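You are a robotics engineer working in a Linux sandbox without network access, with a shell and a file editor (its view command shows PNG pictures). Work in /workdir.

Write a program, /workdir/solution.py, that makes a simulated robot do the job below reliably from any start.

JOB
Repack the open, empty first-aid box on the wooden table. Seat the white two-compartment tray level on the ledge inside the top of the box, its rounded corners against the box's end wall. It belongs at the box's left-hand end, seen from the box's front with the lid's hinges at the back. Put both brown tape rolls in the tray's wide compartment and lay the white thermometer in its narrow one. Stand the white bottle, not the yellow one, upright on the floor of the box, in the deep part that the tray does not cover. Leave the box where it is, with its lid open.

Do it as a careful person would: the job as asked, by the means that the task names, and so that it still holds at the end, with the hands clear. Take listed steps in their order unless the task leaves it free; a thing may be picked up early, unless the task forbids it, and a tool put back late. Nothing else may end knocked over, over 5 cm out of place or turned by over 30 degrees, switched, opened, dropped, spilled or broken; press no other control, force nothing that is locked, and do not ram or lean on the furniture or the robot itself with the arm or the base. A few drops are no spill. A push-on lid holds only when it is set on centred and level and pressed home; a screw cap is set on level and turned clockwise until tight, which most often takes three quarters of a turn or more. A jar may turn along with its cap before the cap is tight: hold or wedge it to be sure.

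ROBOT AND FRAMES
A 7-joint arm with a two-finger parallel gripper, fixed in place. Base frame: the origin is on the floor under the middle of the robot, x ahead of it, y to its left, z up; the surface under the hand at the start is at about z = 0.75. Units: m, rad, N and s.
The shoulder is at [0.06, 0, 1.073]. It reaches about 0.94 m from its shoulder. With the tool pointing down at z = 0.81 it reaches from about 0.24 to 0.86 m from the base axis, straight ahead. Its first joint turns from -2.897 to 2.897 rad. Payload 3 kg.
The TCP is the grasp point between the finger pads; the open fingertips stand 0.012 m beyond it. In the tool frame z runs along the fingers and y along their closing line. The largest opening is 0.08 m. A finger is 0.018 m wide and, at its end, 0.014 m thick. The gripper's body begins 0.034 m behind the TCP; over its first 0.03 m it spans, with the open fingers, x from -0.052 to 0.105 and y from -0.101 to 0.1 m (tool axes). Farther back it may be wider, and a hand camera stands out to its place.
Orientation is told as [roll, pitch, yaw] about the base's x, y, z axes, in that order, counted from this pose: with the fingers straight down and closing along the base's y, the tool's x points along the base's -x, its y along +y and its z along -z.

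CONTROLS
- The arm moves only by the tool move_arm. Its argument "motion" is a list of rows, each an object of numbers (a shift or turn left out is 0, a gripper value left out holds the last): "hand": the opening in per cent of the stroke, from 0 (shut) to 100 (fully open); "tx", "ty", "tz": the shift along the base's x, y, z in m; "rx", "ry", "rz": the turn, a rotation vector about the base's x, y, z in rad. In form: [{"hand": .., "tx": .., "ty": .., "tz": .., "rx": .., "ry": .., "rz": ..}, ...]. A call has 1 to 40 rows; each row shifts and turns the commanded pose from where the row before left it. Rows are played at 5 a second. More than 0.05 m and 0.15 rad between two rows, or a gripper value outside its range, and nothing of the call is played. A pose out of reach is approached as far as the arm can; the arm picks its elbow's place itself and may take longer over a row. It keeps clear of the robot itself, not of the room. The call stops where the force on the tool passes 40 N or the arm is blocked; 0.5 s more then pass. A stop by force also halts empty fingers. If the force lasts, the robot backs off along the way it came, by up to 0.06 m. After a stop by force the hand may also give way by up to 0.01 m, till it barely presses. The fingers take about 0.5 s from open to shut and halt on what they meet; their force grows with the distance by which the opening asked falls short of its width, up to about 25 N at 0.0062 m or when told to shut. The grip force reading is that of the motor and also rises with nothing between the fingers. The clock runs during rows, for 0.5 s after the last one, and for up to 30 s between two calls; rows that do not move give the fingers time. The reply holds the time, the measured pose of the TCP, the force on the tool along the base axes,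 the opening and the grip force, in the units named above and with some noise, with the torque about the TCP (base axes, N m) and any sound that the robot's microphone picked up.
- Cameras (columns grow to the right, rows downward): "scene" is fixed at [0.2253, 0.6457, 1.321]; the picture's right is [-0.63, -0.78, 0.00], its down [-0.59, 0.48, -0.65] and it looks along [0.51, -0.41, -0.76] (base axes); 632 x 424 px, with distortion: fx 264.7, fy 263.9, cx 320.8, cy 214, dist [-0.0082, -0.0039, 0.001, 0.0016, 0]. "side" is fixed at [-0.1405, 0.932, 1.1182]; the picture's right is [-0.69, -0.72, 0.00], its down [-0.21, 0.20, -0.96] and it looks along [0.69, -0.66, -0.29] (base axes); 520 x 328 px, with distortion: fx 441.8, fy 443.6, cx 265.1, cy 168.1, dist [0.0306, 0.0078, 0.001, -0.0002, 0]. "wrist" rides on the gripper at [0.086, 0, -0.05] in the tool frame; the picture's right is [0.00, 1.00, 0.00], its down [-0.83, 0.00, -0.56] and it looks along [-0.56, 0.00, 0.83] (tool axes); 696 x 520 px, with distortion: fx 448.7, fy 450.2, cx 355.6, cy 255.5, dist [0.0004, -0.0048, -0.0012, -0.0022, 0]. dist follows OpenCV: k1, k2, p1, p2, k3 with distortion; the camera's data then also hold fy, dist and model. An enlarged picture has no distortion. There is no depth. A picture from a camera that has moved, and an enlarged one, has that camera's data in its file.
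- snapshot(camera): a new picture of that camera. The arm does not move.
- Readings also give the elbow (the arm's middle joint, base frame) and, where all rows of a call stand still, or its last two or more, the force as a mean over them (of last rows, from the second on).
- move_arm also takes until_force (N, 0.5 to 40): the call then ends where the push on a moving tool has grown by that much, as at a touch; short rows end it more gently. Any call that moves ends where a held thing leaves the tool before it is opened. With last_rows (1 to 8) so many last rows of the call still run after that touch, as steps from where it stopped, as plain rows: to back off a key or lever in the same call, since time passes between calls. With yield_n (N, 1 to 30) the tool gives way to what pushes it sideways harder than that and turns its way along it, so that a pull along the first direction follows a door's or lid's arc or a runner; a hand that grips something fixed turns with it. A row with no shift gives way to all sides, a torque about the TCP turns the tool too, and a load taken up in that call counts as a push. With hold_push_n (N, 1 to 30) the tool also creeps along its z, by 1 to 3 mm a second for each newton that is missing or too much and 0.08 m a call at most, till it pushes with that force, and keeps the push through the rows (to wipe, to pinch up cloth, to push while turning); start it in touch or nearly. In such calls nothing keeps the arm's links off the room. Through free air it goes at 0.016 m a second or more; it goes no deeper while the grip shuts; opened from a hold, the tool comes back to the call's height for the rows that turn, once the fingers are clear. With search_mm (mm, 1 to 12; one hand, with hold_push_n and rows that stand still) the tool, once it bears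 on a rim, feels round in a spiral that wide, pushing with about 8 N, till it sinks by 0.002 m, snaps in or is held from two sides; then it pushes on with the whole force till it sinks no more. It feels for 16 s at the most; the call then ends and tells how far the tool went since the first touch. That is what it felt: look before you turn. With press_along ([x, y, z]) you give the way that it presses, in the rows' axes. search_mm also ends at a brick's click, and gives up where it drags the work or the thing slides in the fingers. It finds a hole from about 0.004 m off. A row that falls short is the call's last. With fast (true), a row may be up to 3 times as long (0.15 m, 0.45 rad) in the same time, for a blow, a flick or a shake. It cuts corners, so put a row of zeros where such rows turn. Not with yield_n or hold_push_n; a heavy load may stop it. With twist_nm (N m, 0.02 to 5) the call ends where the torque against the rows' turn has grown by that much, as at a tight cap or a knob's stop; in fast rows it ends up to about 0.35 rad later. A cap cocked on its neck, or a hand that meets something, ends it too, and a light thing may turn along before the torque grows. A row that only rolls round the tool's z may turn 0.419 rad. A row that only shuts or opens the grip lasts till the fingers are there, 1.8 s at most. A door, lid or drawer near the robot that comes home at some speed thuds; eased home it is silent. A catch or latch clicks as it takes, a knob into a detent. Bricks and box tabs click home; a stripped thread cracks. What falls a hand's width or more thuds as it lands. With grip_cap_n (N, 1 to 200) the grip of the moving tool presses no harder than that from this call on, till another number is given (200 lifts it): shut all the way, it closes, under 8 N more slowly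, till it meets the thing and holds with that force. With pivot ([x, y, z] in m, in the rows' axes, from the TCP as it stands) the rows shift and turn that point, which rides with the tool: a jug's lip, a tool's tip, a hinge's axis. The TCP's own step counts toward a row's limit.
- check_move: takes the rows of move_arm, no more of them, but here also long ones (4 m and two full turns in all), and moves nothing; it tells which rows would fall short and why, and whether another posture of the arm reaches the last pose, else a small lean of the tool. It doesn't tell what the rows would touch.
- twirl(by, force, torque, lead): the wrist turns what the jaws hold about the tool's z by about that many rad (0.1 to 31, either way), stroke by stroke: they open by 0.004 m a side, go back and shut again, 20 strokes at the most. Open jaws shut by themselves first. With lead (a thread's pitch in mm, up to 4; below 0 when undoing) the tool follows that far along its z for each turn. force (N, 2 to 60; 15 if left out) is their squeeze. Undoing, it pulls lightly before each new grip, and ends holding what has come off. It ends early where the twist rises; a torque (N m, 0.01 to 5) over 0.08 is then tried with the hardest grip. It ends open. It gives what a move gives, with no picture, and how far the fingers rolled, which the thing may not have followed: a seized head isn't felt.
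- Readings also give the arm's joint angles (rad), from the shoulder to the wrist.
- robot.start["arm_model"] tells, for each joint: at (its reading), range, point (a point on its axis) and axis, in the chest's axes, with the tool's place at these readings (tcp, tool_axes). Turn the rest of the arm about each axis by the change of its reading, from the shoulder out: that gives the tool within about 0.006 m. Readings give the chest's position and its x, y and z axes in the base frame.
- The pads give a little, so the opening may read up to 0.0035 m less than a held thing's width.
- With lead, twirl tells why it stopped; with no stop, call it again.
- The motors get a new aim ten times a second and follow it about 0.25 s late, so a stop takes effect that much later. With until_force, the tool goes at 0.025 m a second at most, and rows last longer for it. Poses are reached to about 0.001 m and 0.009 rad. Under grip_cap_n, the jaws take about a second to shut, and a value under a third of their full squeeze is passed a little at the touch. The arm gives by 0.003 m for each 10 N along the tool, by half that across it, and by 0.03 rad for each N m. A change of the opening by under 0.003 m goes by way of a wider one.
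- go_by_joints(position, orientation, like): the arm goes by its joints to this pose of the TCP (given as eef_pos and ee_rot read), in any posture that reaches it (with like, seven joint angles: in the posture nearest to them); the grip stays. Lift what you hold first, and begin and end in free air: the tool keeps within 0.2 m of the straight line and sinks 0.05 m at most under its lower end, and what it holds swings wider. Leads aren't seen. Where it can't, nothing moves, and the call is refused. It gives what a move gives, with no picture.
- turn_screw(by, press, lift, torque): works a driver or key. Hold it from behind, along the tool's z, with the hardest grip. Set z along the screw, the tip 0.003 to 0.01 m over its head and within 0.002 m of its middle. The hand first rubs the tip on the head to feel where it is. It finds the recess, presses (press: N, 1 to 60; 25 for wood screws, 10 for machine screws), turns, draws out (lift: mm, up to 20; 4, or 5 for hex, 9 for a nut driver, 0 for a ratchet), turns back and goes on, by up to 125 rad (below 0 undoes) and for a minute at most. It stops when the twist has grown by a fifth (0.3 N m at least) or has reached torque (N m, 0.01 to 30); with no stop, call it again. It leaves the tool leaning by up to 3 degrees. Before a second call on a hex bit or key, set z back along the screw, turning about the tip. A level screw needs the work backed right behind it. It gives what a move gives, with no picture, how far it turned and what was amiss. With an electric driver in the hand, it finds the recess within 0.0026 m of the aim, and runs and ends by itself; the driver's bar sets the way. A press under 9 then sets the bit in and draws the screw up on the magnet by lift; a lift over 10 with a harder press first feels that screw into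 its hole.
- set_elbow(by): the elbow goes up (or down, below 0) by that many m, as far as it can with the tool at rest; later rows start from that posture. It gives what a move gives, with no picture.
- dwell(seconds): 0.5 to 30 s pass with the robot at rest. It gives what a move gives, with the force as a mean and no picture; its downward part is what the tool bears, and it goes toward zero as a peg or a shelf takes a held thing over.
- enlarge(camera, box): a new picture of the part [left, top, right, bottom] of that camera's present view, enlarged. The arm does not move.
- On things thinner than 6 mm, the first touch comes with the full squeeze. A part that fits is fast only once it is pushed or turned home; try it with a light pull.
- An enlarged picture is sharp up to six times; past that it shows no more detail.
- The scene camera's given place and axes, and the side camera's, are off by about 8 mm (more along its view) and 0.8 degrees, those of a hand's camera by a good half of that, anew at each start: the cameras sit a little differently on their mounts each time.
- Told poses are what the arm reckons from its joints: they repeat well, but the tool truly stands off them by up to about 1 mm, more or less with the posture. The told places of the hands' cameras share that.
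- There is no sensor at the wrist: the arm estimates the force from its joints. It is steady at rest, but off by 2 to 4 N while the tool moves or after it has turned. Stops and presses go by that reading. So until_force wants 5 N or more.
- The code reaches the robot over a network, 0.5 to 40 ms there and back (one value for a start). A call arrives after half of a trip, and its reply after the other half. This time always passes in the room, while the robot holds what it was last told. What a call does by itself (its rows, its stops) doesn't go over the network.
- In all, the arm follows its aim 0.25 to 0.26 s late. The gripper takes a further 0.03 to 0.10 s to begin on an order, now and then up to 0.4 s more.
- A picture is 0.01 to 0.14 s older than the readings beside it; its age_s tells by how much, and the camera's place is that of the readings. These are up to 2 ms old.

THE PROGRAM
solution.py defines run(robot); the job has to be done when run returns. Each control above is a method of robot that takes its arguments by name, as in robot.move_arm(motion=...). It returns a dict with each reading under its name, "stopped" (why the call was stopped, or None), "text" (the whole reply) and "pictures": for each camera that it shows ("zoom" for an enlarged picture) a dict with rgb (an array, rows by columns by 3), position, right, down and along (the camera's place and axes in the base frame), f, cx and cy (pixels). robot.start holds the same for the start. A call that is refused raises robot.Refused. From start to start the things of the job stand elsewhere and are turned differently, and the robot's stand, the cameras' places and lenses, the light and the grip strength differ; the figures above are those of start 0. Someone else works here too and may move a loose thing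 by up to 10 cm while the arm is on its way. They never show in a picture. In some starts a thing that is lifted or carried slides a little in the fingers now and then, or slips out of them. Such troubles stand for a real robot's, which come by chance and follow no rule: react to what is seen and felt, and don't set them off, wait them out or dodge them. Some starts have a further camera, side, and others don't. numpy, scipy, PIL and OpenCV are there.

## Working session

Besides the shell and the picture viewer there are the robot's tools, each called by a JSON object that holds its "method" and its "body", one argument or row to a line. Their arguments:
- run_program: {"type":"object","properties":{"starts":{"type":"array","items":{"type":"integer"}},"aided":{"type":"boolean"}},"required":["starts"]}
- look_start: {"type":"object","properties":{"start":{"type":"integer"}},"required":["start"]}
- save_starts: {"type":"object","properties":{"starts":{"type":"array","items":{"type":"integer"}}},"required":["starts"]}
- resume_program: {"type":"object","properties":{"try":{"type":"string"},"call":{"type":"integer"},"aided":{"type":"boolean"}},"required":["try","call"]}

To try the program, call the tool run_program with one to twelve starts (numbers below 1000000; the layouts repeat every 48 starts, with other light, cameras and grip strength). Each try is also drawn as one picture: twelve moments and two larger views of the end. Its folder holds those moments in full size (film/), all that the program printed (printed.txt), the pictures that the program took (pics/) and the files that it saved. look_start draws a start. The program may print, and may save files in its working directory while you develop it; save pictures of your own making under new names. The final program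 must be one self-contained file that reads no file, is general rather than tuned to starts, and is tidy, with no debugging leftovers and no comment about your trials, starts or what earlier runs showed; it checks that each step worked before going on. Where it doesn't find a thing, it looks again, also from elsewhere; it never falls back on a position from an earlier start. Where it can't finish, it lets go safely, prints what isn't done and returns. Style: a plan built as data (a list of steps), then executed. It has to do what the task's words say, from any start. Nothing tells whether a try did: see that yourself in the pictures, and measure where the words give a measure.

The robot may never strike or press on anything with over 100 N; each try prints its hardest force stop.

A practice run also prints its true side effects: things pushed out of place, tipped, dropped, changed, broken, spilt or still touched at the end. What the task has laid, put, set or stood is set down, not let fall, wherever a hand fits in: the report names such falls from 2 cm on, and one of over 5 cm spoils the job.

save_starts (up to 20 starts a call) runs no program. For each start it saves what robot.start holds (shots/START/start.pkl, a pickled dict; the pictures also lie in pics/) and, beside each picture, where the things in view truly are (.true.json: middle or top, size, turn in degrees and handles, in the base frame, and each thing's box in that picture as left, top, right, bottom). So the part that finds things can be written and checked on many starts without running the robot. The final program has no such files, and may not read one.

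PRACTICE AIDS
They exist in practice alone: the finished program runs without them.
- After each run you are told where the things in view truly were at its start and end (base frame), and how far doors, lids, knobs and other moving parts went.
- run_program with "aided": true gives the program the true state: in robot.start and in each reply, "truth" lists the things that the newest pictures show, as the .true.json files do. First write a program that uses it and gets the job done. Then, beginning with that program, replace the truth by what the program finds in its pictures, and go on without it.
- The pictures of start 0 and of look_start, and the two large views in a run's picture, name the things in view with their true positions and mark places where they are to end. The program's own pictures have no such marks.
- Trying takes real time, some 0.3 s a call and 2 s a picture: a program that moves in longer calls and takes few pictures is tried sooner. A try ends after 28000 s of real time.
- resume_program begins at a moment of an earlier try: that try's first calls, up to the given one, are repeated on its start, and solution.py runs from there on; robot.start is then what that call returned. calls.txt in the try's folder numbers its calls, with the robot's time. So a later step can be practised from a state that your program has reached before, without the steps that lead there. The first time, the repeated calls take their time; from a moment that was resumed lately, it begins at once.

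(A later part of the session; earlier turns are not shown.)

```bash
cd /workdir && cat src/45_vision.py
```

```text
# ---------------------------------------------------------------------------------------------
# Pictures
# ---------------------------------------------------------------------------------------------

def camera_pose(picture):
    result = np.eye(4)
    result[:3] = np.array([picture[key] for key in ("right", "down", "along", "position")]).T
    return result


class Lens:
    """The wrist camera: its told seat on the tool, the error of that seat, and its colour cast."""

    def __init__(self, picture, tool, opening):
        self.seat = inverse(tool) @ camera_pose(picture)
        self.error = np.eye(4)
        self.cast = np.zeros(2)
        view = View(picture, self, opening)
        fingers = ~view.free & (view.light > np.median(view.light[~view.free])) & (view.colours["wood"] < 0.5)
        self.cast = np.array([np.median(view.yellow[fingers]), np.median(view.red[fingers])])


class View:
    """A picture of the wrist camera. Hues are ratios of colours, which shadows leave as they are."""

    def __init__(self, picture, lens, opening):
        self.lens, self.told = lens, camera_pose(picture)
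        self.focal = np.array([picture["f"], picture.get("fy", picture["f"])])
        self.centre = np.array([picture["cx"], picture["cy"]])
        self.distortion = np.array(picture.get("dist", np.zeros(5)), float)
        logs = np.log(cv2.GaussianBlur(picture["rgb"].astype(np.float32), (0, 0), 0.8) + 4)
        self.yellow = yellow = (logs[..., 0] + logs[..., 1]) / 2 - logs[..., 2] - np.float32(lens.cast[0])
        self.red = red = logs[..., 0] - logs[..., 1] - np.float32(lens.cast[1])
        self.light = logs.mean(2)
        brown = ramp(red, 0.28, 0.42) * ramp(red, 1.1, 0.9)
        wood = ramp(yellow, 0.25, 0.45) * ramp(yellow, 1.2, 1.0) * ramp(red, -0.05, 0.05) * ramp(red, 0.42, 0.3)
        dark = ramp(cv2.dilate(self.light, np.ones((41, 41), np.uint8)) - self.light, 0.5, 0.8)
        self.colours = {
            "wood": wood, "brown": brown, "not brown": 1 - brown,
            "white": ramp(np.hypot(yellow, red), 0.45, 0.25),
            "blue": ramp(red, -0.1, -0.3) * ramp(yellow, 0.15, -0.1),
            "label": cv2.dilate(ramp(red, 0.15, 0.1) * ramp(0.3 * yellow - red, 0.02, 0.06) * dark, np.ones((3, 3))),
            "yellow": ramp(yellow, 1.3, 1.8)}
        self.free = np.zeros(red.shape, bool)
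        self.free[3:-3, 3:-3] = ~self.covered([carry(self.tool, part) for part in finger_parts(opening)], 6)[3:-3, 3:-3]

    @property
    def camera(self):
        return self.told @ self.lens.error

    @property
    def tool(self):
        return self.told @ inverse(self.lens.seat)

    def project(self, points):
        camera = self.camera
        local = (points - camera[:3, 3]) @ camera[:3, :3]
        depth = np.maximum(local[..., 2], 1e-3)
        x, y = np.clip(local[..., 0] / depth, -2, 2), np.clip(local[..., 1] / depth, -2, 2)
        k1, k2, p1, p2, _ = self.distortion
        r = x * x + y * y
        gain = 1 + k1 * r + k2 * r * r
        return np.stack([x * gain + 2 * p1 * x * y + p2 * (r + 2 * x * x),
                         y * gain + 2 * p2 * x * y + p1 * (r + 2 * y * y)], -1) * self.focal + self.centre

    def on_level(self, pixels, z):
        """Where the rays through pixels meet a level plane."""
        flat = cv2.undistortPoints(((pixels - self.centre) / self.focal)[None], np.eye(3), self.distortion)
        rays = np.c_[flat.reshape(-1, 2), np.ones(len(pixels))] @ self.camera[:3, :3].T
        return self.camera[:3, 3] + rays * (z - self.camera[2, 3]) / np.minimum(rays[:, 2:], -1e-3)

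    def at(self, image, pixels):
        columns = np.clip(pixels[..., 0] + 0.5, 0, image.shape[1] - 1).astype(int)
        return image[np.clip(pixels[..., 1] + 0.5, 0, image.shape[0] - 1).astype(int), columns]

    def covered(self, parts, margin):
        """The pixels on which convex parts appear, or within a margin of them."""
        mask = np.zeros(self.light.shape, np.uint8)
        for part in parts:
            cv2.fillConvexPoly(mask, cv2.convexHull(self.project(part).round().astype(np.int32)), 1)
        return cv2.dilate(mask, np.ones((2 * margin + 1,) * 2, np.uint8)) > 0

    def change(self, image, pixels, normals, offsets):
        """By how much an image rises across each normal, at each offset along it."""
        ends = [pixels[:, None] + (offsets + side)[:, None] * normals[:, None] for side in (-1, 1)]
        before, after = (map_coordinates(image, [e[..., 1], e[..., 0]], order=1, mode="nearest") for e in ends)
        return after - before


# ---------------------------------------------------------------------------------------------
# Edges of things, and poses fitted to them
# ---------------------------------------------------------------------------------------------

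EDGE_SPACING, LEAST_CONTRAST, HUE_BLEED = 6.0, 0.008, 0.5
EDGE_TOLERANCE = 0.0008
LENS_PLAY = np.array([0.006, 0.006, 0.01, 0.012, 0.012, 0.012])
ON_LEVEL = np.array([0.02, 0.02, 0.0, 0.0, 0.0, 0.3])


def level_line(points, by_hue=False, up=1):
    return points[::up], np.tile([0.0, 0.0, up], (len(points), 1)), by_hue


def band(radius, z):
    return lathe((radius, z)), lathe((1.0, 0.0)), False


# Mixtures of yellow and red that rise from a thing to what lies round it.
HUES = {"roll": [(0.0, -1.0), (0.8, -0.8)]}
AGAINST_WOOD = [(0.9, 0.45)]

# Closed lines that show on a thing besides its outline, the way their surface faces, and whether hue marks them.
LINES = {
    "roll": [level_line(lathe((CORE_RADIUS, ROLL_HEIGHT)), True), level_line(lathe((CORE_RADIUS, 0.0)), True, -1)],
    "box": [level_line(rounded(*BOX_OUTER[:2], BOX_RIM, 0.041)), level_line(rounded(*BOX_OPENING[:2], BOX_RIM, 0.034))],
    "tray": [level_line(rounded(*TRAY_HALF, TRAY_RIM, *TRAY_CORNERS)),
             level_line(rounded(0.0395, 0.076, TRAY_RIM, 0.030, 0.0005) + [WIDE_X, 0, 0]),
             level_line(rounded(0.0205, 0.076, TRAY_RIM, 0.0005, 0.002) + [NARROW_X, 0, 0])],
    "bottle": [level_line(lathe((CAP_RADIUS, BOTTLE_HEIGHT))), band(BOTTLE_RADIUS, 0.008), band(BOTTLE_RADIUS, 0.056)],
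}


def along_line(view, corners):
    """Evenly spaced points on a closed line, their outward normals in the picture, and the corners they follow."""
    corners = np.vstack([corners, corners[:1]])
    lengths = np.linalg.norm(np.diff(corners, axis=0), axis=1)
    distances = np.linalg.norm((corners[1:] + corners[:-1]) / 2 - view.camera[:3, 3], axis=1)
    run = np.r_[0, np.cumsum(lengths / distances * view.focal[0])]
    marks = np.arange(EDGE_SPACING / 2, run[-1], EDGE_SPACING)
    points = np.stack([np.interp(marks, run, axis) for axis in corners.T], 1)
    index = np.searchsorted(run, marks) - 1
    ahead = unit(view.project(points + 1e-4 * unit(corners[index + 1] - corners[index])) - view.project(points))
    return points, ahead[:, ::-1] * [1, -1], index


class Edges:
    """Points on a thing's outline that nothing hides, with their normals in a picture.

    Against the wood, the change of hue marks the outline. Where white stands against white
    (plain), changes of brightness count too, and so do the lines on the thing."""

    def __init__(self, view, thing, others=(), plain=False):
        self.view, self.kind, self.plain = view, thing.kind, plain
        self.pixels_per_metre = view.focal[0] / np.linalg.norm(thing.middle - view.camera[:3, 3])
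        parts = thing.parts
        shapes = [view.project(part).astype(np.float32) for part in parts]
        hulls = [cv2.convexHull(shape, returnPoints=False)[:, 0] for shape in shapes]
        found = []
        for k, part in enumerate(parts):
            points, normals, _ = along_line(view, part[hulls[k]])
            rest = [shapes[j][hulls[j]] for j in range(len(parts)) if j != k]
            shown = np.array([all(cv2.pointPolygonTest(hull, pixel, True) < -1 for hull in rest)
                              for pixel in map(tuple, view.project(points))], bool)
            found.append((points[shown], normals[shown], np.ones(shown.sum(), bool)))
        for corners, facing, by_hue in LINES.get(thing.kind, []):
            points, normals, index = along_line(view, carry(thing.pose, corners))
            shown = np.sum(facing[index] @ thing.pose[:3, :3].T * unit(view.camera[:3, 3] - points), 1) > 0.25
            shown &= plain or by_hue
            found.append((points[shown], -normals[shown], np.full(shown.sum(), by_hue)))
        points, normals, by_hue = (np.concatenate(column) for column in zip(*found))
        shown = view.at(view.free, view.project(points))
        holders = [other for other in others if other.kind in ("box", "tray") and other.kind != thing.kind]
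        if holders and shown.any():
            toward = unit(view.camera[:3, 3] - points[shown])[:, None]
            rays = points[shown, None] + np.linspace(0.004, 0.12, 60)[:, None] * toward
            shown[shown] = Room(holders).distance(rays.reshape(-1, 3)).reshape(-1, 60).min(1) > 0.0003
        self.points, self.normals, self.by_hue = points[shown], normals[shown], by_hue[shown]

    def contrast(self, offsets):
        """How strong an edge of the right sort lies at each offset along each normal."""
        view, pixels = self.view, self.view.project(self.points)
        yellow, red = (view.change(image, pixels, self.normals, offsets + HUE_BLEED) for image in (view.yellow, view.red))
        hue = np.max([a * yellow + b * red for a, b in HUES.get(self.kind, AGAINST_WOOD)], 0)
        light = 0.35 * self.plain * abs(view.change(view.light, pixels, self.normals, offsets))
        return np.where(self.by_hue[:, None], np.maximum(hue - 0.06, 0) + light * ramp(hue, -0.12, -0.06),
                        light * ramp(abs(hue), 0.2, 0.1))

    def offsets(self, window):
        """How far along its normal each point's edge lies, and how strong it is."""
        offsets = np.arange(-window - 1, window + 1.1, 0.5)
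        contrast = self.contrast(offsets)
        peaks = (contrast[:, 1:-1] >= contrast[:, :-2]) & (contrast[:, 1:-1] > contrast[:, 2:])
        best = 1 + np.argmax(peaks * contrast[:, 1:-1] * np.exp(-(offsets[1:-1] / window) ** 2), 1)
        before, peak, after = (contrast[np.arange(len(best)), best + k] for k in (-1, 0, 1))
        finer = np.clip((before - after) / np.minimum(2 * (before + after - 2 * peak), -1e-9), -1, 1)
        return offsets[best] + 0.5 * finer, peak * peaks.any(1)

    def window(self, reach):
        return np.ceil(max(2.0, reach * self.pixels_per_metre))

    def match(self):
        """The share of the edges that show in their places; a miss counts less where no wood is behind."""
        tolerance = self.window(EDGE_TOLERANCE)
        offsets, strength = self.offsets(tolerance + 1)
        found = ramp(strength, 0.004, 0.025) * (abs(offsets) < tolerance)
        behind = self.view.at(self.view.colours["wood"], self.view.project(self.points) + 3 * tolerance * self.normals)
        missed = (1 - found) * (1.0 if self.plain else 0.4 + 0.6 * behind)
        return found.sum() / (found.sum() + missed.sum() + 2)


def pull(edges, frame):
    """Pixels along their normals by which edges move for each unit of a twist in a frame."""
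    pixels = edges.view.project(edges.points)
    slopes = np.stack([np.sum((edges.view.project(edges.points + 1e-5 * axis) - pixels) * edges.normals, 1) / 1e-5
                       for axis in frame[:3, :3].T], 1)
    return np.c_[slopes, np.cross(carry(inverse(frame), edges.points), slopes)]


def level_frame(thing):
    return pose(*thing.middle)


def fit(sightings, reach, others=(), plain=False, play=ON_LEVEL, frame=None, lens=None):
    """Move things, each given with its views, onto edges that lie within reach.

    play is how far each part of a twist in the frame may go; by default the frame is level.
    With a lens, its error is fitted too."""
    count = len(sightings)
    scale = np.r_[np.tile(play, count), LENS_PLAY * (lens is not None)]
    frames = [level_frame(thing) if frame is None else frame for thing, _ in sightings]
    moved = np.zeros(len(scale))
    for reach in np.geomspace(reach, EDGE_TOLERANCE, 5 if lens is None else 9):
        rows, wanted, windows = [], [], []
        for k, (thing, views) in enumerate(sightings):
            for view in views:
                edges = Edges(view, thing, others, plain)
                offsets, strength = edges.offsets(edges.window(reach))
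                found = strength > LEAST_CONTRAST
                row = np.zeros((found.sum(), len(scale)))
                row[:, 6 * k:6 * k + 6] = pull(edges, frames[k])[found]
                row[:, -6:] = -pull(edges, view.camera)[found]
                rows.append(row * scale)
                wanted.append(offsets[found])
                windows.append(np.full(found.sum(), edges.window(reach)))
        rows, wanted, windows = np.vstack(rows), np.concatenate(wanted), np.concatenate(windows)
        step = np.zeros(len(scale))
        for share in np.geomspace(2.0, 0.35, 10):
            weights = 0.2 / (1 + ((wanted - rows @ step) / (share * windows)) ** 2) ** 2
            step = np.linalg.solve(rows.T * weights @ rows + np.eye(len(scale)), rows.T @ (weights * wanted) - moved)
        moved += step
        twists = [twist(vector) for vector in (step * scale).reshape(-1, 6)]
        for (thing, _), own, change in zip(sightings, frames, twists):
            thing.pose = own @ change @ inverse(own) @ thing.pose
        if lens is not None:
            lens.error = lens.error @ twists[-1]


# ---------------------------------------------------------------------------------------------
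# Finding things by their colours
# ---------------------------------------------------------------------------------------------

def on_axis(xs, z, ys=(0.0,)):
    return block(xs, ys, (z,))


# Points that show a colour from whichever side they are seen; the first of them leads the search.
COLOURS = {
    "box": [("white", np.vstack([[(0, -0.06, 0.05)], rounded(0.108, 0.062, 0.004, 0.029),
                                 rounded(0.123, 0.083, 0.097, 0.036)]))],
    "tray": [("white", np.vstack([[(0, 0, 0.016)], rounded(0.058, 0.073, 0.002, 0.027, 0.002)[::2],
                                  rounded(0.058, 0.073, 0.031, 0.027, 0.002)[1::2],
                                  block((-0.058, 0.0, 0.058), (-0.035, 0.0, 0.035), (0.016,))]))],
    "roll": [("brown", lathe((0.012, 0.004))[::2]), ("not brown", lathe((0.027, 0.012))[::2])],
    "thermometer": [("blue", np.vstack([on_axis((0.038, 0.029, 0.034, 0.043, 0.048), 0.0055), on_axis((-0.052,), 0.011)])),
                    ("white", on_axis((-0.06, -0.045, -0.03, -0.015, 0.0), 0.0055, (-0.006, 0.006))),
                    ("white", on_axis((0.004, 0.010, 0.016), 0.0055))],
    "bottle": [("white", np.vstack([[(0, 0, 0.08)], lathe((0.014, 0.075), (0.008, 0.112))[::3]])),
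               ("label", np.stack([lathe((0.018, z))[::3] for z in (0.012, 0.024, 0.036)], 1))],
}


def colour_match(view, poses, colour, points):
    """For each pose, the share of the points that show a colour; of each row of points one will do."""
    points = points.reshape(len(points), -1, 3)
    pixels = view.project(carry(poses, points.reshape(-1, 3))).reshape(len(poses), *points.shape[:2], 2)
    return np.where(view.at(view.free, pixels), view.at(view.colours[colour], pixels), 0.45).max(2).mean(1)


def surroundings(kind, rest):
    """Pairs of points round a resting thing, at its foot and top, of which one always shows the table."""
    points = carry(rest, np.vstack(SHAPES[kind]))
    grown = (points[:, None] + lathe((0.007, 0.0))[::2]).reshape(-1, 3)
    hull = cv2.convexHull(grown[:, :2].astype(np.float32))[:, 0]
    hull = np.vstack([hull, hull[:1]])
    run = np.r_[0, np.cumsum(np.linalg.norm(np.diff(hull, axis=0), axis=1))]
    ring = np.stack([np.interp(np.linspace(0, run[-1], 32, endpoint=False), run, axis) for axis in hull.T], 1)
    ring = ring[ring[:, 1] < 0.02] if kind == "box" else ring
    pairs = np.stack([np.c_[ring, np.full(len(ring), z)] for z in (0.0, points[:, 2].max())], 1)
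    return carry(inverse(rest), pairs.reshape(-1, 3)).reshape(pairs.shape)


def likeness(view, kind, poses, around=None):
    """How well a picture's colours agree with a thing in each of the poses, from 0 to 1."""
    probes = COLOURS[kind] + ([] if around is None else [("wood", around)] * 2)
    return np.prod([colour_match(view, poses, *probe) for probe in probes], 0) ** (2 / len(probes))


def best_apart(poses, scores, count):
    """The best poses that differ clearly from each other."""
    chosen = []
    while len(chosen) < count and scores.max(initial=0) > 0.2:
        best = poses[scores.argmax()]
        chosen.append(best)
        change = abs(poses - best)
        scores = np.where((change[:, :3, 3].max(1) < 0.025) & (change[:, :3, :3].max((1, 2)) < 0.5), 0, scores)
    return chosen


def find(view, kind, level=TABLE_Z, near=None, within=0.15, others=()):
    """What may be things of a kind that rest at a level, each with its score, the best first."""
    colour, lead = COLOURS[kind][0][0], COLOURS[kind][0][1][:1]
    rows, columns = np.nonzero(((view.colours[colour] > 0.5) & view.free)[::2, ::2])
    if not len(rows):
        return []
    step = {"box": 0.016, "tray": 0.01, "bottle": 0.007}.get(kind, 0.003)
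    found = []
    for rest in RESTS[kind]:
        around = surroundings(kind, rest) if level < TABLE_Z + 0.001 else None
        spots = view.on_level(2.0 * np.c_[columns, rows], level + carry(rest, lead)[0, 2])
        close = np.linalg.norm(spots[:, :2] - (view.camera[:2, 3] if near is None else near[:2]), axis=1)
        spots = step * np.unique(np.round(spots[close < (0.85 if near is None else within + 0.04), :2] / step), axis=0)
        yaws = [0] if kind in ROUND and tilt(rest) < 0.1 else range(0, 360, 5 if kind == "thermometer" else 12)
        poses, scores = [], []
        for yaw in yaws:
            turned = pose(0, 0, level, rad(yaw)) @ rest
            batch = shifted(np.repeat(turned[None], len(spots), 0), *(spots - carry(turned, lead)[0, :2]).T)
            if around is not None:
                batch = batch[colour_match(view, batch, "wood", around[::4]) > 0.3]
            poses.append(batch)
            scores.append(likeness(view, kind, batch, around))
        for guess in best_apart(np.concatenate(poses), np.concatenate(scores), 4):
            for spread in (1.0, 0.5, 0.25):
                moves = scatter(150, spread * np.array([step, step, 0, 0, 0, 0.12 * (len(yaws) > 1)]))
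                middle = level_frame(Thing(kind, guess))
                options = middle @ moves @ inverse(middle) @ guess
                guess = options[likeness(view, kind, options, around).argmax()]
            thing = Thing(kind, guess, [view])
            fit([(thing, [view])], 1.5 * step + 0.004, others, around is None)
            score = likeness(view, kind, thing.pose[None], around)[0] * Edges(view, thing, others, around is None).match()
            found.append((score * (1.0 if rest is RESTS[kind][0] else 0.85), thing))
    return sorted(found, key=lambda entry: -entry[0])


def scatter(count, spread):
    """Small moves, the first of them none."""
    vectors = np.random.default_rng(0).normal(size=(count, 6)) * spread
    vectors[0] = 0
    moves = np.tile(np.eye(4), (count, 1, 1))
    moves[:, :3, :3], moves[:, :3, 3] = Rotation.from_rotvec(vectors[:, 3:]).as_matrix(), vectors[:, :3]
    return moves
```

```bash
cd /workdir && cat src/50_scene.py src/60_handling.py src/70_plan.py
```

```text
# ---------------------------------------------------------------------------------------------
# The scene: what is known of the things, and the looking that it takes
# ---------------------------------------------------------------------------------------------

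ABOVE_LID = TABLE_Z + 0.31
SURVEY_STEP, SURVEY_LIMIT = rad(35), 2.75
SURVEYS = [(0.31, 1.13, rad(-4)), (0.40, 1.12, rad(10)), (0.33, 1.09, rad(-16))]
LIKELY, FAIR, SURE = 0.25, 0.45, 0.68
KINDS = {"box": "box", "tray": "tray", "first roll": "roll", "second roll": "roll",
         "thermometer": "thermometer", "bottle": "bottle"}


def over(holder, point, margin=0.0):
    """Whether a point lies over the box or the tray."""
    half = BOX_OUTER[:2] if holder.kind == "box" else TRAY_HALF
    return bool(np.all(abs(carry(inverse(holder.pose), point[None])[0, :2]) < np.add(half, margin)))


class Scene:
    def __init__(self, robot):
        self.arm = Arm(robot)
        self.lens = Lens(robot.start["pictures"]["wrist"], self.arm.pose, self.arm.width)
        self.things, self.table = {}, Table()
        self.overview, self.surveys, self.calibrated = [], 0, False

    def knows(self, name):
        return name in self.things and bool(self.things[name].views)

    def room(self, *without):
        return Room([thing for thing in self.things.values() if thing not in without], self.table)

    def in_box(self, thing):
        return thing.kind != "box" and "box" in self.things and over(self.things["box"], thing.middle)

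    def holders(self, thing):
        return [self.things[name] for name in ("box", "tray") if self.in_box(thing) and self.knows(name)]

    def snap(self):
        self.arm.rest()
        picture = self.arm.robot.snapshot(camera="wrist")["pictures"]["wrist"]
        return View(picture, self.lens, self.arm.width)

    def travel(self, end):
        self.arm.go(*route(self.arm, self.room(), end, hand_points(STROKE)[0]), opening=STROKE)
        self.arm.raise_elbow()

    def look(self, point, distance, yaw=None, lean=0.0):
        """A view of a point, as nearly from the wanted side as reach, room and the line of sight allow."""
        arm, options = self.arm, []
        yaw = arm.bearing(point) if yaw is None else yaw
        for turn, more_lean, farther in product(range(-165, 181, 15), (0, -10, 10, 20, 30), np.arange(0, 0.17, 0.04)):
            tool = hand_pose((0, 0, 0), yaw + rad(turn), lean + rad(more_lean))
            tool[:3, 3] = point - carry(tool @ self.lens.seat, (distance + farther) * np.array([[0, -0.1, 1]]))[0]
            options.append((tool, abs(turn) / 30 + abs(more_lean) / 15 + farther / 0.05))
        poses, costs = unzipped(options)
        usable = (arm.slack(poses) > 0.03) & (self.knows("box") | (poses[:, 2, 3] > ABOVE_LID))
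        usable[usable] = self.room().spare(poses[usable], hand_points(STROKE)[0]) > 0.03
        if not usable.any():
            raise Setback("no place to look from")
        poses, costs = poses[usable], costs[usable]
        sight = point + np.linspace(0.25, 0.9, 14)[:, None, None] * ((poses @ self.lens.seat)[:, :3, 3] - point)
        blocked = self.room().distance(sight.reshape(-1, 3)).reshape(14, -1).min(0) < 0.012
        self.travel(poses[np.argmin(costs + 3 * blocked)])
        return self.snap()

    def survey(self):
        """Sweep over the table to both its ends, each time from other places."""
        arm = self.arm
        radius, z, lean = SURVEYS[self.surveys % len(SURVEYS)]
        self.surveys += 1
        self.overview = []
        middle = arm.bearing(self.things["box"].middle if "box" in self.things else arm.pose[:3, 3])
        for side, first in ((1, 0), (-1, 1)):
            for bearing in middle + side * SURVEY_STEP * np.arange(first, 6):
                if abs(bearing) > SURVEY_LIMIT:
                    break
                self.travel(hand_pose(arm.point_at(bearing, radius, z), bearing, lean))
                self.overview.append(self.snap())
                if np.array_split(self.overview[-1].colours["wood"], 4, 1)[::side][-1].mean() < 0.06:
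                    break

    def plausible(self, name, thing, level=TABLE_Z):
        """Whether a find is neither another known thing nor in a place where nothing can rest at its level."""
        if thing.kind != "box" and self.in_box(thing) != (level > TABLE_Z):
            return False
        return all(np.linalg.norm(other.middle - thing.middle) > 0.028 for key, other in self.things.items()
                   if key != name and other.views and other.kind not in ("box", "tray"))

    def candidates(self, name):
        """What the overview shows that may be a thing, the likeliest first."""
        found = sorted((entry for view in self.overview for entry in find(view, KINDS[name])), key=lambda e: -e[0])
        kept = []
        for score, thing in found:
            if score > LIKELY and self.plausible(name, thing) and all(
                    np.linalg.norm(thing.middle - other.middle) > 0.03 for _, other in kept):
                kept.append((score, thing))
        return kept[:3]

    def match(self, thing, view):
        return Edges(view, thing, self.holders(thing), self.in_box(thing)).match()

    def refit(self, thing, view, reach):
        """A copy of a thing, moved onto the edges in a view."""
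        copy = Thing(thing.kind, thing.pose, [view])
        fit([(copy, [view])], reach, self.holders(thing), self.in_box(thing))
        return copy

    def levels(self, name, point):
        """The heights at which a thing may have come to rest near a point."""
        if name == "box" or not self.knows("box") or not over(self.things["box"], point, 0.12):
            return [TABLE_Z]
        if name == "tray":
            return [TABLE_Z]
        tray = [BOX_LEDGE + TRAY_FLOOR, BOX_LEDGE + TRAY_RIM] if self.in_box(self.things["tray"]) else []
        return TABLE_Z + np.array([0.0, BOX_FLOOR] + tray)

    def sight(self, name, view, guess, within=0.15):
        """Take a thing's pose from a view, at a guess or else near it; False if it does not show there."""
        best = self.refit(guess, view, 0.006)
        score = self.match(best, view) * (likeness(view, best.kind, best.pose[None])[0] > 0.1)
        if score < SURE:
            for level in self.levels(name, guess.middle):
                holders = [self.things[key] for key in ("box", "tray") if level > TABLE_Z and self.knows(key)]
                for likely, thing in find(view, guess.kind, level, guess.middle, within, holders):
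                    match = self.match(thing, view) - 0.05
                    if likely > LIKELY and match > score and self.plausible(name, thing, level):
                        best, score = thing, match
        if score < FAIR:
            return False
        if apart(best.pose, guess.pose) < 0.004 and np.linalg.norm(turn_between(best.pose, guess.pose)) < 0.05:
            best.views = guess.views[-7:] + [view]
            fit([(best, best.views)], 0.002, self.holders(best), self.in_box(best))
        known = self.things.setdefault(name, best)
        known.pose, known.views = best.pose, best.views
        return True

    def search(self, name):
        """Find a thing: round its last place, in the overview, and then in a new one."""
        lost = self.things.get(name)
        if lost is not None:
            for turn in (0, 100):
                view = self.look(lost.middle, 0.32, self.arm.bearing(lost.middle) + rad(turn))
                if self.sight(name, view, lost, 0.3):
                    return
        candidates = [] if lost else self.candidates(name)
        if not candidates:
            self.survey()
        for score, thing in candidates or self.candidates(name):
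            if score > SURE and name != "box":
                self.things[name] = thing
                return
            if self.sight(name, self.look(thing.middle, 0.3), thing, 0.05):
                return
        self.overview = []
        raise Setback(f"the {name} does not show")

    def calibrate(self, tray, looks, reach):
        """Fit the camera's seat and the tray to more views of it, from all sides; True if they all agree."""
        views = [self.look(tray.middle, distance, self.arm.bearing(tray.middle) + rad(turn)) for turn, distance in looks]
        turned = Thing("tray", tray.pose @ pose(yaw=np.pi))
        fit([(tray, tray.views + views)], reach, lens=self.lens)
        fit([(turned, views)], reach)
        own, other = ([Edges(view, thing).match() for view in views] for thing in (tray, turned))
        tray.views += views
        if sum(other) > sum(own):
            tray.pose = turned.pose
            fit([(tray, tray.views)], reach, lens=self.lens)
        return min(Edges(view, tray).match() for view in views) > 0.8

    def look_into_box(self):
        """Bring the box, and all that is thought to be in it, up to date."""
        box = self.things["box"]
        view = self.look(carry(box.pose, np.array([[0, -0.01, 0.09]]))[0], 0.26, heading(box.pose) + np.pi / 2, rad(-10))
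        for name in KINDS:
            thing = self.things.get(name)
            if thing is box or thing is not None and self.in_box(thing):
                if not self.sight(name, view, thing):
                    thing.views = []

    def map_table(self, views):
        for view in views:
            self.table.add(view, self.things.values())


# ---------------------------------------------------------------------------------------------
# Taking things up and setting them down
# ---------------------------------------------------------------------------------------------

NEAR, OVERTRAVEL, SLIDE_LIMIT = 0.045, 0.002, 0.015
OFF_WALL, PAST_WALL = 0.004, 0.0015


def holds(arm, grips):
    return max(grips.width - 0.004, 0.0008) < arm.width < grips.width + 0.003


def check_unmoved(scene, thing, least):
    """Stop if the thing no longer shows where the fingers are going."""
    view = scene.snap()
    seen = scene.refit(thing, view, 0.005)
    if len(Edges(view, thing).points) > 50 and (scene.match(seen, view) < least or apart(seen.pose, thing.pose) > 0.007):
        raise Setback(f"the {thing.kind} has moved")


def approach(scene, name, plan):
    """Come over a thing and see it from there; returns the move to make and how well the thing showed."""
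    arm, thing = scene.arm, scene.things[name]
    move = plan(0.2)
    for _ in range(4):
        if move is None:
            break
        scene.travel(shifted(move.start @ move.grip, z=RISES[thing.kind][0]))
        view = scene.snap()
        if not scene.sight(name, view, thing):
            break
        scene.map_table([view])
        move = plan(2.0)
        hover = None if move is None else shifted(move.start @ move.grip, z=RISES[thing.kind][0])
        if move and apart(hover, arm.aim) < 0.015 and np.linalg.norm(turn_between(hover, arm.aim)) < 0.2:
            return move, scene.match(thing, view)
    raise Setback(f"the {name} is not where it was")


def take(scene, thing, move, match):
    arm, grip = scene.arm, move.start @ move.grip
    arm.settle(shifted(grip, z=NEAR))
    check_unmoved(scene, thing, 0.6 * match)
    arm.grip(move.grips.opening)
    if arm.feel_down(grip) > 0.003:
        raise Setback(f"the fingers met something at the {thing.kind}")
    check_unmoved(scene, thing, 0.5 * match)
    arm.grip(0.0, rows=2)
    if not holds(arm, move.grips):
        raise Setback(f"the fingers missed the {thing.kind}")
    arm.go(shifted(grip, z=RISES[thing.kind][0]), row_shift=0.02)


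def set_down(scene, thing, move, goal):
    """Carry the held thing to a pose and lower it till it rests; the tray then slides to the box's end wall."""
    arm, end = scene.arm, goal @ move.grip
    seating = thing.kind == "tray" and scene.in_box(Thing("tray", goal))
    aside = goal[:2, 0] * seating
    body = np.vstack([hand_points(arm.width)[0], carry(inverse(move.grip), np.vstack(SHAPES[thing.kind]))])
    arm.go(*route(arm, scene.room(thing), shifted(end, *OFF_WALL * aside, RISES[thing.kind][1]), body))
    arm.raise_elbow()
    arm.settle(shifted(end, *OFF_WALL * aside, NEAR))
    if not holds(arm, move.grips):
        raise Setback(f"the {thing.kind} slipped out")
    left = arm.feel_down(shifted(end, *OFF_WALL * aside, -OVERTRAVEL))
    if left > SLIDE_LIMIT:
        arm.follow([shifted(arm.pose, z=NEAR)])
        raise Setback(f"the {thing.kind} met something on its way down")
    if seating:
        arm.go(shifted(end, *OFF_WALL * aside, left), shifted(end, *-PAST_WALL * aside, left), row_shift=0.003)
        arm.feel_down(shifted(end, *-PAST_WALL * aside, -OVERTRAVEL))
    thing.pose = goal
    if thing.kind == "thermometer" and scene.in_box(thing):
        thing.pose = pose(*goal[:2, 3], TABLE_Z + BOX_LEDGE + TRAY_FLOOR, heading(goal))


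def let_go(scene, thing, move):
    """Open the fingers no wider than there is room for, and rise clear."""
    arm = scene.arm
    arm.grip(max(move.grips.release, min(arm.width + 0.006, STROKE)), rows=3)
    arm.follow([shifted(arm.aim, z=np.clip(ABOVE_LID - arm.aim[2, 3], 0, RISES[thing.kind][1]))], row_shift=0.02)


def transfer(scene, name, plan):
    """Take a thing to a goal. If that fails with the thing in hand, it is put back."""
    arm, thing = scene.arm, scene.things[name]
    move = None
    try:
        move, match = approach(scene, name, plan)
        take(scene, thing, move, match)
        set_down(scene, thing, move, move.goal)
    except Setback:
        if move is not None and arm.opening == 0:
            put_back(scene, thing, move)
        raise
    finally:
        thing.views = []
        if move is not None:
            let_go(scene, thing, move)


def put_back(scene, thing, move):
    arm = scene.arm
    try:
        if holds(arm, move.grips):
            set_down(scene, thing, move, move.start)
            return
    except Setback:
        if holds(arm, move.grips):
            arm.feel_down(shifted(arm.pose, z=(move.start @ move.grip)[2, 3] - arm.pose[2, 3]))
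    thing.pose = shifted(move.start, *(arm.pose - move.start @ move.grip)[:2, 3])


def planner(scene, name, goals=None, without=()):
    """Plans a thing's move from where it then is, to its goals or else to a bare place on the table."""
    def plan(turn_cost):
        thing = scene.things[name]
        room = scene.room(thing, *without)
        ends = parking_goals(scene.arm, room, thing) if goals is None else goals(scene.things, thing)
        return best_move(scene.arm, room, thing, grips_on(thing, goals is None), ends, turn_cost)
    return plan


def make_room(scene, name, goals):
    """Where no grip leads to the goal, park what is in the way, or the thing itself for another grip."""
    thing = scene.things[name]
    loose = [key for key in KINDS if key not in ("box", name) and scene.knows(key) and not scene.in_box(scene.things[key])]
    near = [key for key in loose if np.linalg.norm(scene.things[key].middle - thing.middle) < 0.2]
    in_way = [key for key in near if planner(scene, name, goals, [scene.things[key]])(0.2)]
    for key in in_way + [name] + near:
        if planner(scene, key)(0.2):
            transfer(scene, key, planner(scene, key))
            scene.search(key)
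            return
    raise Setback(f"no grip on the {name}")


# ---------------------------------------------------------------------------------------------
# Steps
# ---------------------------------------------------------------------------------------------

def find_tray(scene):
    """The tray also serves to calibrate the camera, at first from high up."""
    scene.survey()
    for _, tray in scene.candidates("tray"):
        tray.views = [view for view in scene.overview if len(Edges(view, tray).points) > 40]
        if scene.calibrate(tray, [(-90, 0.4), (90, 0.4)], 0.018):
            scene.things["tray"] = tray
            scene.overview += tray.views[-2:]
            return
        scene.lens.error = np.eye(4)
    raise Setback("the tray does not show")


def calibrate_closely(scene):
    if not scene.knows("tray"):
        scene.search("tray")
    tray = scene.things["tray"]
    if not scene.calibrate(tray, [(175, 0.26), (85, 0.26), (0, 0.22)], 0.008):
        tray.views = []
        raise Setback("the views of the tray disagree")
    scene.calibrated = True
    scene.overview += tray.views[-3:]


def take_stock(scene):
    """Find the small things, note the yellow bottle as an obstacle, and map the rest of the table."""
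    for name in KINDS:
        try:
            if not scene.knows(name):
                scene.search(name)
        except Setback as why:
            print(f"Setback: {why}.")
    view = max(scene.overview, key=lambda view: (view.colours["yellow"] * view.free).sum(), default=None)
    if view is not None and (view.colours["yellow"] * view.free).sum() > 200:
        pixel = np.median(np.argwhere(view.colours["yellow"] * view.free > 0.5), 0)[None, ::-1]
        scene.things["yellow bottle"] = Thing("yellow bottle", pose(*view.on_level(pixel, TABLE_Z + 0.04)[0, :2], TABLE_Z))
    scene.map_table(scene.overview)


def pack(name, goals, scene):
    """One go at getting a thing to its place; each starts from what has been seen last."""
    missing = [key for key in ("box", "tray", name) if not scene.knows(key)]
    if missing:
        scene.search(missing[0])
    elif planner(scene, name, goals)(0.2) is None:
        make_room(scene, name, goals)
    else:
        if name == "tray":
            scene.look_into_box()
        transfer(scene, name, planner(scene, name, goals))
        scene.look_into_box()


def withdraw(scene):
    arm = scene.arm
    bearing = arm.bearing(arm.pose[:3, 3])
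    scene.travel(hand_pose(arm.point_at(bearing, 0.42, ABOVE_LID + 0.03), bearing))


# ---------------------------------------------------------------------------------------------
# Checks
# ---------------------------------------------------------------------------------------------

def seen_in(scene, name, holder):
    """A thing as last seen, in the frame of the box or the tray; None if either is unknown."""
    if scene.knows(name) and scene.knows(holder):
        return Thing(KINDS[name], inverse(scene.things[holder].pose) @ scene.things[name].pose)
    return None


def tray_seated(scene):
    tray = seen_in(scene, "tray", "box")
    return tray is not None and (apart(tray.pose, pose(SEAT_X, 0, BOX_LEDGE)) < 0.006 and tilt(tray.pose) < rad(3)
                                 and abs(heading(tray.pose)) < rad(4))


def in_compartment(name, left, right, scene):
    thing = seen_in(scene, name, "tray")
    return thing is not None and bool(left < thing.middle[0] < right and abs(thing.middle[1]) < TRAY_HALF[1]
                                      and 0 < thing.middle[2] < TRAY_RIM - 0.01)


def bottle_stands(scene):
    bottle = seen_in(scene, "bottle", "box")
    return bottle is not None and bool(bottle.upright and SEAT_X + TRAY_HALF[0] < bottle.middle[0] < BOX_WELL[0]
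                                       and abs(bottle.middle[1]) < BOX_WELL[1] and bottle.pose[2, 3] < 0.01)


def hand_clear(scene):
    return scene.arm.pose[2, 3] > ABOVE_LID and scene.arm.radius(scene.arm.pose[:3, 3]) < 0.45


# ---------------------------------------------------------------------------------------------
# The plan
# ---------------------------------------------------------------------------------------------

@dataclass
class Step:
    """An action is repeated till its check holds; a vital step that stays undone ends the job."""
    text: str
    action: Callable
    check: Callable
    vital: bool = False
    goes: int = 3


def packing(text, name, goals, check, vital=False):
    return Step(text, partial(pack, name, goals), check, vital, goes=12)


PREPARATION = [
    Step("find the tray", find_tray, lambda scene: "tray" in scene.things, vital=True),
    Step("find the box", lambda scene: scene.search("box"), lambda scene: scene.knows("box"), vital=True),
    Step("calibrate the camera", calibrate_closely, lambda scene: scene.calibrated, vital=True),
    Step("take stock of the table", take_stock, lambda scene: scene.table.bare.any()),
]
PACKING = [
    packing("seat the tray at the box's left end", "tray", seat_goals, tray_seated, vital=True),
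    packing("put the first roll in the wide compartment", "first roll", roll_goals,
            partial(in_compartment, "first roll", -TRAY_HALF[0], DIVIDER_X)),
    packing("put the second roll in the wide compartment", "second roll", roll_goals,
            partial(in_compartment, "second roll", -TRAY_HALF[0], DIVIDER_X)),
    packing("lay the thermometer in the narrow compartment", "thermometer", thermometer_goals,
            partial(in_compartment, "thermometer", DIVIDER_X, TRAY_HALF[0])),
    packing("stand the white bottle in the deep part of the box", "bottle", bottle_goals, bottle_stands),
]
LEAVING = Step("take the hand clear", withdraw, hand_clear)


def execute(scene, step):
    for _ in range(step.goes):
        if step.check(scene):
            break
        try:
            step.action(scene)
        except (Setback, scene.arm.robot.Refused) as why:
            print(f"Setback: {why}.")
    return step.check(scene)


def run(robot):
    scene = Scene(robot)
    for step in PREPARATION + PACKING + PACKING:
        if not execute(scene, step) and step.vital:
            break
    execute(scene, LEAVING)
    undone = [step.text for step in PACKING + [LEAVING] if not step.check(scene)]
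    print("Not done: " + "; ".join(undone) + "." if undone else "The box is packed.")
```

```bash
cd /workdir && cat dev/trace.py dev/lib.py dev/res.py dev/t8.py dev/ed.py dev/shape2.py; ls runs runs/* | head -80
```

```text
import sys, time, traceback, functools, pickle
sys.path.append('/workdir/dev')
from spy import Spy, true_poses
_run = run
np.set_printoptions(suppress=True, precision=1, linewidth=200)
SPY = None; DEPTH = [0]


def _err(thing):
    tr = [(T, r) for k, T, r in true_poses(SPY.truth) if k == thing.kind]
    if not tr: return 'no truth'
    T, r = min(tr, key=lambda e: apart(e[0], thing.pose))
    if thing.kind == 'box': d = (inverse(T) @ thing.pose)[:3, 3]
    else: d = T[:3, :3].T @ (thing.middle - r['centre'])
    return f"err {d * 1000}" + ('' if thing.kind in ROUND else f" yaw {np.degrees(wrapped(heading(thing.pose) - heading(T))):.1f}") + f" tilt {np.degrees(tilt(thing.pose)):.0f}/{r.get('tilt')}"


def _say(t): print(f"{SPY.calls:4d} {SPY.read['t']:5.0f}s p{len(SPY.log):<3d}" + ' ' * DEPTH[0] + t)


def _wrap(owner, name, after=None, tag=False):
    f = getattr(owner, name) if isinstance(owner, type) else globals()[name]

    def g(*a, **k):
        label = name + ' ' + ' '.join(x if isinstance(x, str) else x.kind for x in a if isinstance(x, (str, Thing)))
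        if tag: SPY.tag = label; _say(label)
        DEPTH[0] += 1
        try: r = f(*a, **k)
        finally: DEPTH[0] -= 1
        if after: _say(label + ': ' + after(r, *a))
        return r
    setattr(owner, name, g) if isinstance(owner, type) else globals().__setitem__(name, g)


for n in ('approach', 'take', 'set_down', 'let_go', 'put_back', 'make_room'): _wrap(None, n, tag=True)
for n in ('survey', 'search', 'look_into_box'): _wrap(Scene, n, tag=True)
_wrap(Scene, 'sight', lambda r, s, name, view, *a: f"{r} " + (f"match {s.match(s.things[name], view):.2f} n {len(s.things[name].views)} {_err(s.things[name])}" if r else ''))
_wrap(Scene, 'calibrate', lambda r, s, tray, *a: f"{r} {_err(tray)} lens {s.lens.error[:3, 3] * 1000} {[round(float(Edges(v, tray).match()), 2) for v in tray.views]}", tag=True)
_wrap(Scene, 'candidates', lambda r, s, name: str([(round(float(a), 2), (t.middle[:2] * 100).round().astype(int).tolist()) for a, t in r]))
_wrap(Arm, 'feel_down', lambda r, a, *x: f"left {r * 1000:.1f} w {a.width * 1000:.1f}")
_wrap(None, 'best_move', lambda m, *a: 'None' if m is None else f"grip {m.grip[:3, 3] * 1000} z {m.grip[:3, 2]} goal {m.goal[:3, 3] * 100}")
_unm = check_unmoved


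def check_unmoved(scene, thing, least):
    snap = scene.snap
    def spy():
        view = snap(); seen = scene.refit(thing, view, .005)
        _say(f"  unmoved? match {scene.match(seen, view):.2f}/{least:.2f} shift {apart(seen.pose, thing.pose) * 1000:.1f} n {len(Edges(view, thing).points)} {_err(thing)}")
        return view
    scene.snap = spy
    try: _unm(scene, thing, least)
    finally: del scene.snap


def run(robot):
    global SPY
    SPY = robot = Spy(robot)
    out = sys.stdout; sys.stdout = open('notes.txt', 'w', buffering=1)
    try: _run(robot)
    except Exception: traceback.print_exc(file=sys.stdout)
    print('cpu', time.process_time())
    robot.save(); sys.stdout.close(); sys.stdout = out
    print(open('notes.txt').read().split('\n')[-3][:200])
import glob,sys,pickle,time
sys.path.append('/workdir/dev')
exec(''.join(open(f).read() for f in sorted(glob.glob('/workdir/src/[0-9]*.py'))))
from spy import true_poses
from mont import mont
from show import bright
np.set_printoptions(suppress=True,precision=2,linewidth=200)
def tool_of(read):
    r=pose(*read['eef_pos'],*read['ee_rot'][::-1]); r[:3,:3]=r[:3,:3]@TOOL_DOWN; return r
def load(run):
    L=pickle.load(open(f'/workdir/runs/{run}/log.pkl','rb')); n=int(run.split('start')[1])
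    try:
        s=pickle.load(open(f'/workdir/shots/{n}/start.pkl','rb')); lens=Lens(s['pictures']['wrist'],tool_of(s),s['grip_width'])
    except FileNotFoundError: lens=Lens(L[0]['pic'],tool_of(L[0]['read']),L[0]['read']['grip_width'])
    return L,lens
def view_of(l,lens): return View(l['pic'],lens,l['read']['grip_width'])
def truths(l,kind): return [T for k,T,r in true_poses(l['truth']) if k==kind]
def drawn(l,v,things,others=(),scale=1,plain=False):
    im=np.ascontiguousarray(bright(l['pic']['rgb']))
    im[~v.free]=im[~v.free]//2+np.array([60,0,0],np.uint8)
    if scale!=1: im=cv2.resize(im,None,fx=scale,fy=scale,interpolation=cv2.INTER_CUBIC)
    for t in things:
        e=Edges(v,t,others,plain); o,f=e.offsets(3); f=f>.008; u=(v.project(e.points)+.5)*scale-.5
        for a,good in zip(u,f&(abs(o)<1.5)): cv2.circle(im,(int(a[0]*16),int(a[1]*16)),16,(0,255,0) if good else (0,0,255),-1,cv2.LINE_AA,4)
    return im
def err(t,T):
    d=inverse(T)@t.pose; return np.r_[d[:3,3]*1000, np.degrees(heading(d))]
import sys,glob,re
for f in sorted(glob.glob(f'/workdir/runs/{sys.argv[1]}_start*/notes.txt'),key=lambda f:int(re.search(r'start(\d+)',f)[1])):
    L=open(f).read().split('\n'); print('==',f.split('/')[-2],L[-2])
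    for i,l in enumerate(L):
        show=l.startswith(('Setback','Not done','Traceback')) or 'make_room' in l or 'False' in l or 'Error' in l
        m=re.search(r'sight .*match ([\d.]+) n \d+ err \[(.*?)\]',l)
        if m and (float(m[1])<.6 or max(abs(float(x)) for x in m[2].split())>4): show=True
        m=re.search(r'calibrate tray: True err \[(.*?)\]',l)
        if m and max(abs(float(x)) for x in m[1].split())>2: show=True
        m=re.search(r'left ([\d.-]+)',l)
        if m and float(m[1])>8: show=True
        if 'stopped=' in l and 'as much as was asked' not in l and 'stopped=None' not in l and 'held thing' not in l: show=True
        if show: print(f'  {i:3d}',re.sub(r' +',' ',l.replace('; the commanded pose is now the measured one','').replace('the arm was held up ',''))[:150])
from lib import *
import re
def lens_of(run,L,lens):
    views=[view_of(l,lens) for l in L if l['tag'].startswith('calibrate')]
    l=[l for l in L if l['tag'].startswith('calibrate')][0]
    tray=Thing('tray',truths(l,'tray')[0]); tray.pose[2,3]=.75
    fit([(tray,views+[view_of(l,lens) for l in L if l['tag'].startswith('survey')])],.018,lens=lens)
if __name__=='__main__':
    ims=[]
    for run in ['011_start13','011_start8']:
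        L,lens=load(run); lens_of(run,L,lens)
        for l in [l for l in L if l['tag'].startswith('look_into')][:2]:
            v=view_of(l,lens); box=Thing('box',truths(l,'box')[0]); fit([(box,[v])],.005); print(err(box,truths(l,'box')[0]),Edges(v,box).match())
            ims.append(drawn(l,v,[box]))
    mont(ims,'view/a.png',2,1)
s=cur=None
def edit(path):
    global s,cur
    cur='/workdir/src/'+path; s=open(cur).read()
def rep(a,b):
    global s
    assert s.count(a)==1,(cur,a,s.count(a))
    s=s.replace(a,b); open(cur,'w').write(s)
def between(a,b,new):
    global s
    i=s.index(a); j=len(s) if b is None else s.index(b,i)
    s=s[:i]+new+s[j:]; open(cur,'w').write(s)
from shape import *
L=pickle.load(open('runs/005_start0/log.pkl','rb'))
views={t:[V(l['pic']) for l in L if l['tag']==t+'_z'] for t in ('tray','box')}
x0=np.r_[np.load('dev/x.npy'),0]; x0[9]=x0[13]=.75; x0[14:16]=.063,.078; x0[20]=.128; x0[2]=-.01
fixed=[9,13,14,15,20]; free=[i for i in range(len(x0)) if i not in fixed]
def model(x): return {'tray':[place(P,x[6:10]) for P in tray(x[14:20])],'box':[place(P,x[10:14]) for P in box(x[20:-1])]}
sig=np.r_[[.01]*3,[.02]*3,.01,.01,.1,.00001,.01,.01,.1,.00001,[.004]*(len(x0)-15),2]
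x=x0.copy()
for w in (10,6,4,3,3):
    M=model(x); obs=[]
    for t in views:
        for v in views[t]:
            O=outline(v,M[t],x[:6]); q,ok=search(v,O,w); obs.append((t,v,O[ok],q[ok]))
    def res(xf):
        x=x0.copy(); x[free]=xf
        M=model(x);R=[]
        for t,v,O,q in obs:
            X=np.vstack(M[t]); X=X[O[:,0].astype(int)]*(1-O[:,2:3])+X[O[:,1].astype(int)]*O[:,2:3]
            R.append(((v.proj(X,x[:6])-q)*O[:,5:7]).sum(1)+x[-1])
        return np.r_[np.concatenate(R),(x-x0)/sig]
    r=least_squares(res,x[free],loss='cauchy',f_scale=max(1,w/4),x_scale=sig[free]); x[free]=r.x
    print(w,len(r.fun),np.median(abs(r.fun)).round(2),(x[:3]*1000).round(2),np.degrees(x[3:6]).round(2))
np.set_printoptions(suppress=True,precision=4,linewidth=200)
print(x[6:10],np.degrees(x[8]),x[10:14],np.degrees(x[12]));print(x[14:20]);print(x[20:])
np.save('dev/x2.npy',x)
runs:
003_start0
004_start0
005_start0
006_start0
007_start0
008_start1
008_start13
008_start15
008_start3
008_start4
008_start5
008_start6
008_start7
009_start3
009_start4
010_start0
011_start1
011_start13
011_start15
011_start19
011_start2
011_start23
011_start30
011_start8

runs/003_start0:
calls.txt
film
film.png
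pics
printed.txt
solution.py

runs/004_start0:
calls.txt
film
film.png
log.pkl
pics
printed.txt
solution.py

runs/005_start0:
calls.txt
film
film.png
log.pkl
pics
printed.txt
solution.py

runs/006_start0:
calls.txt
film
film.png
log.pkl
pics
printed.txt
solution.py

runs/007_start0:
calls.txt
film
film.png
log.pkl
moves.pkl
pics
printed.txt
solution.py

runs/008_start1:
calls.txt
film
film.png
log.pkl
moves.pkl
notes.txt
pics
printed.txt
```

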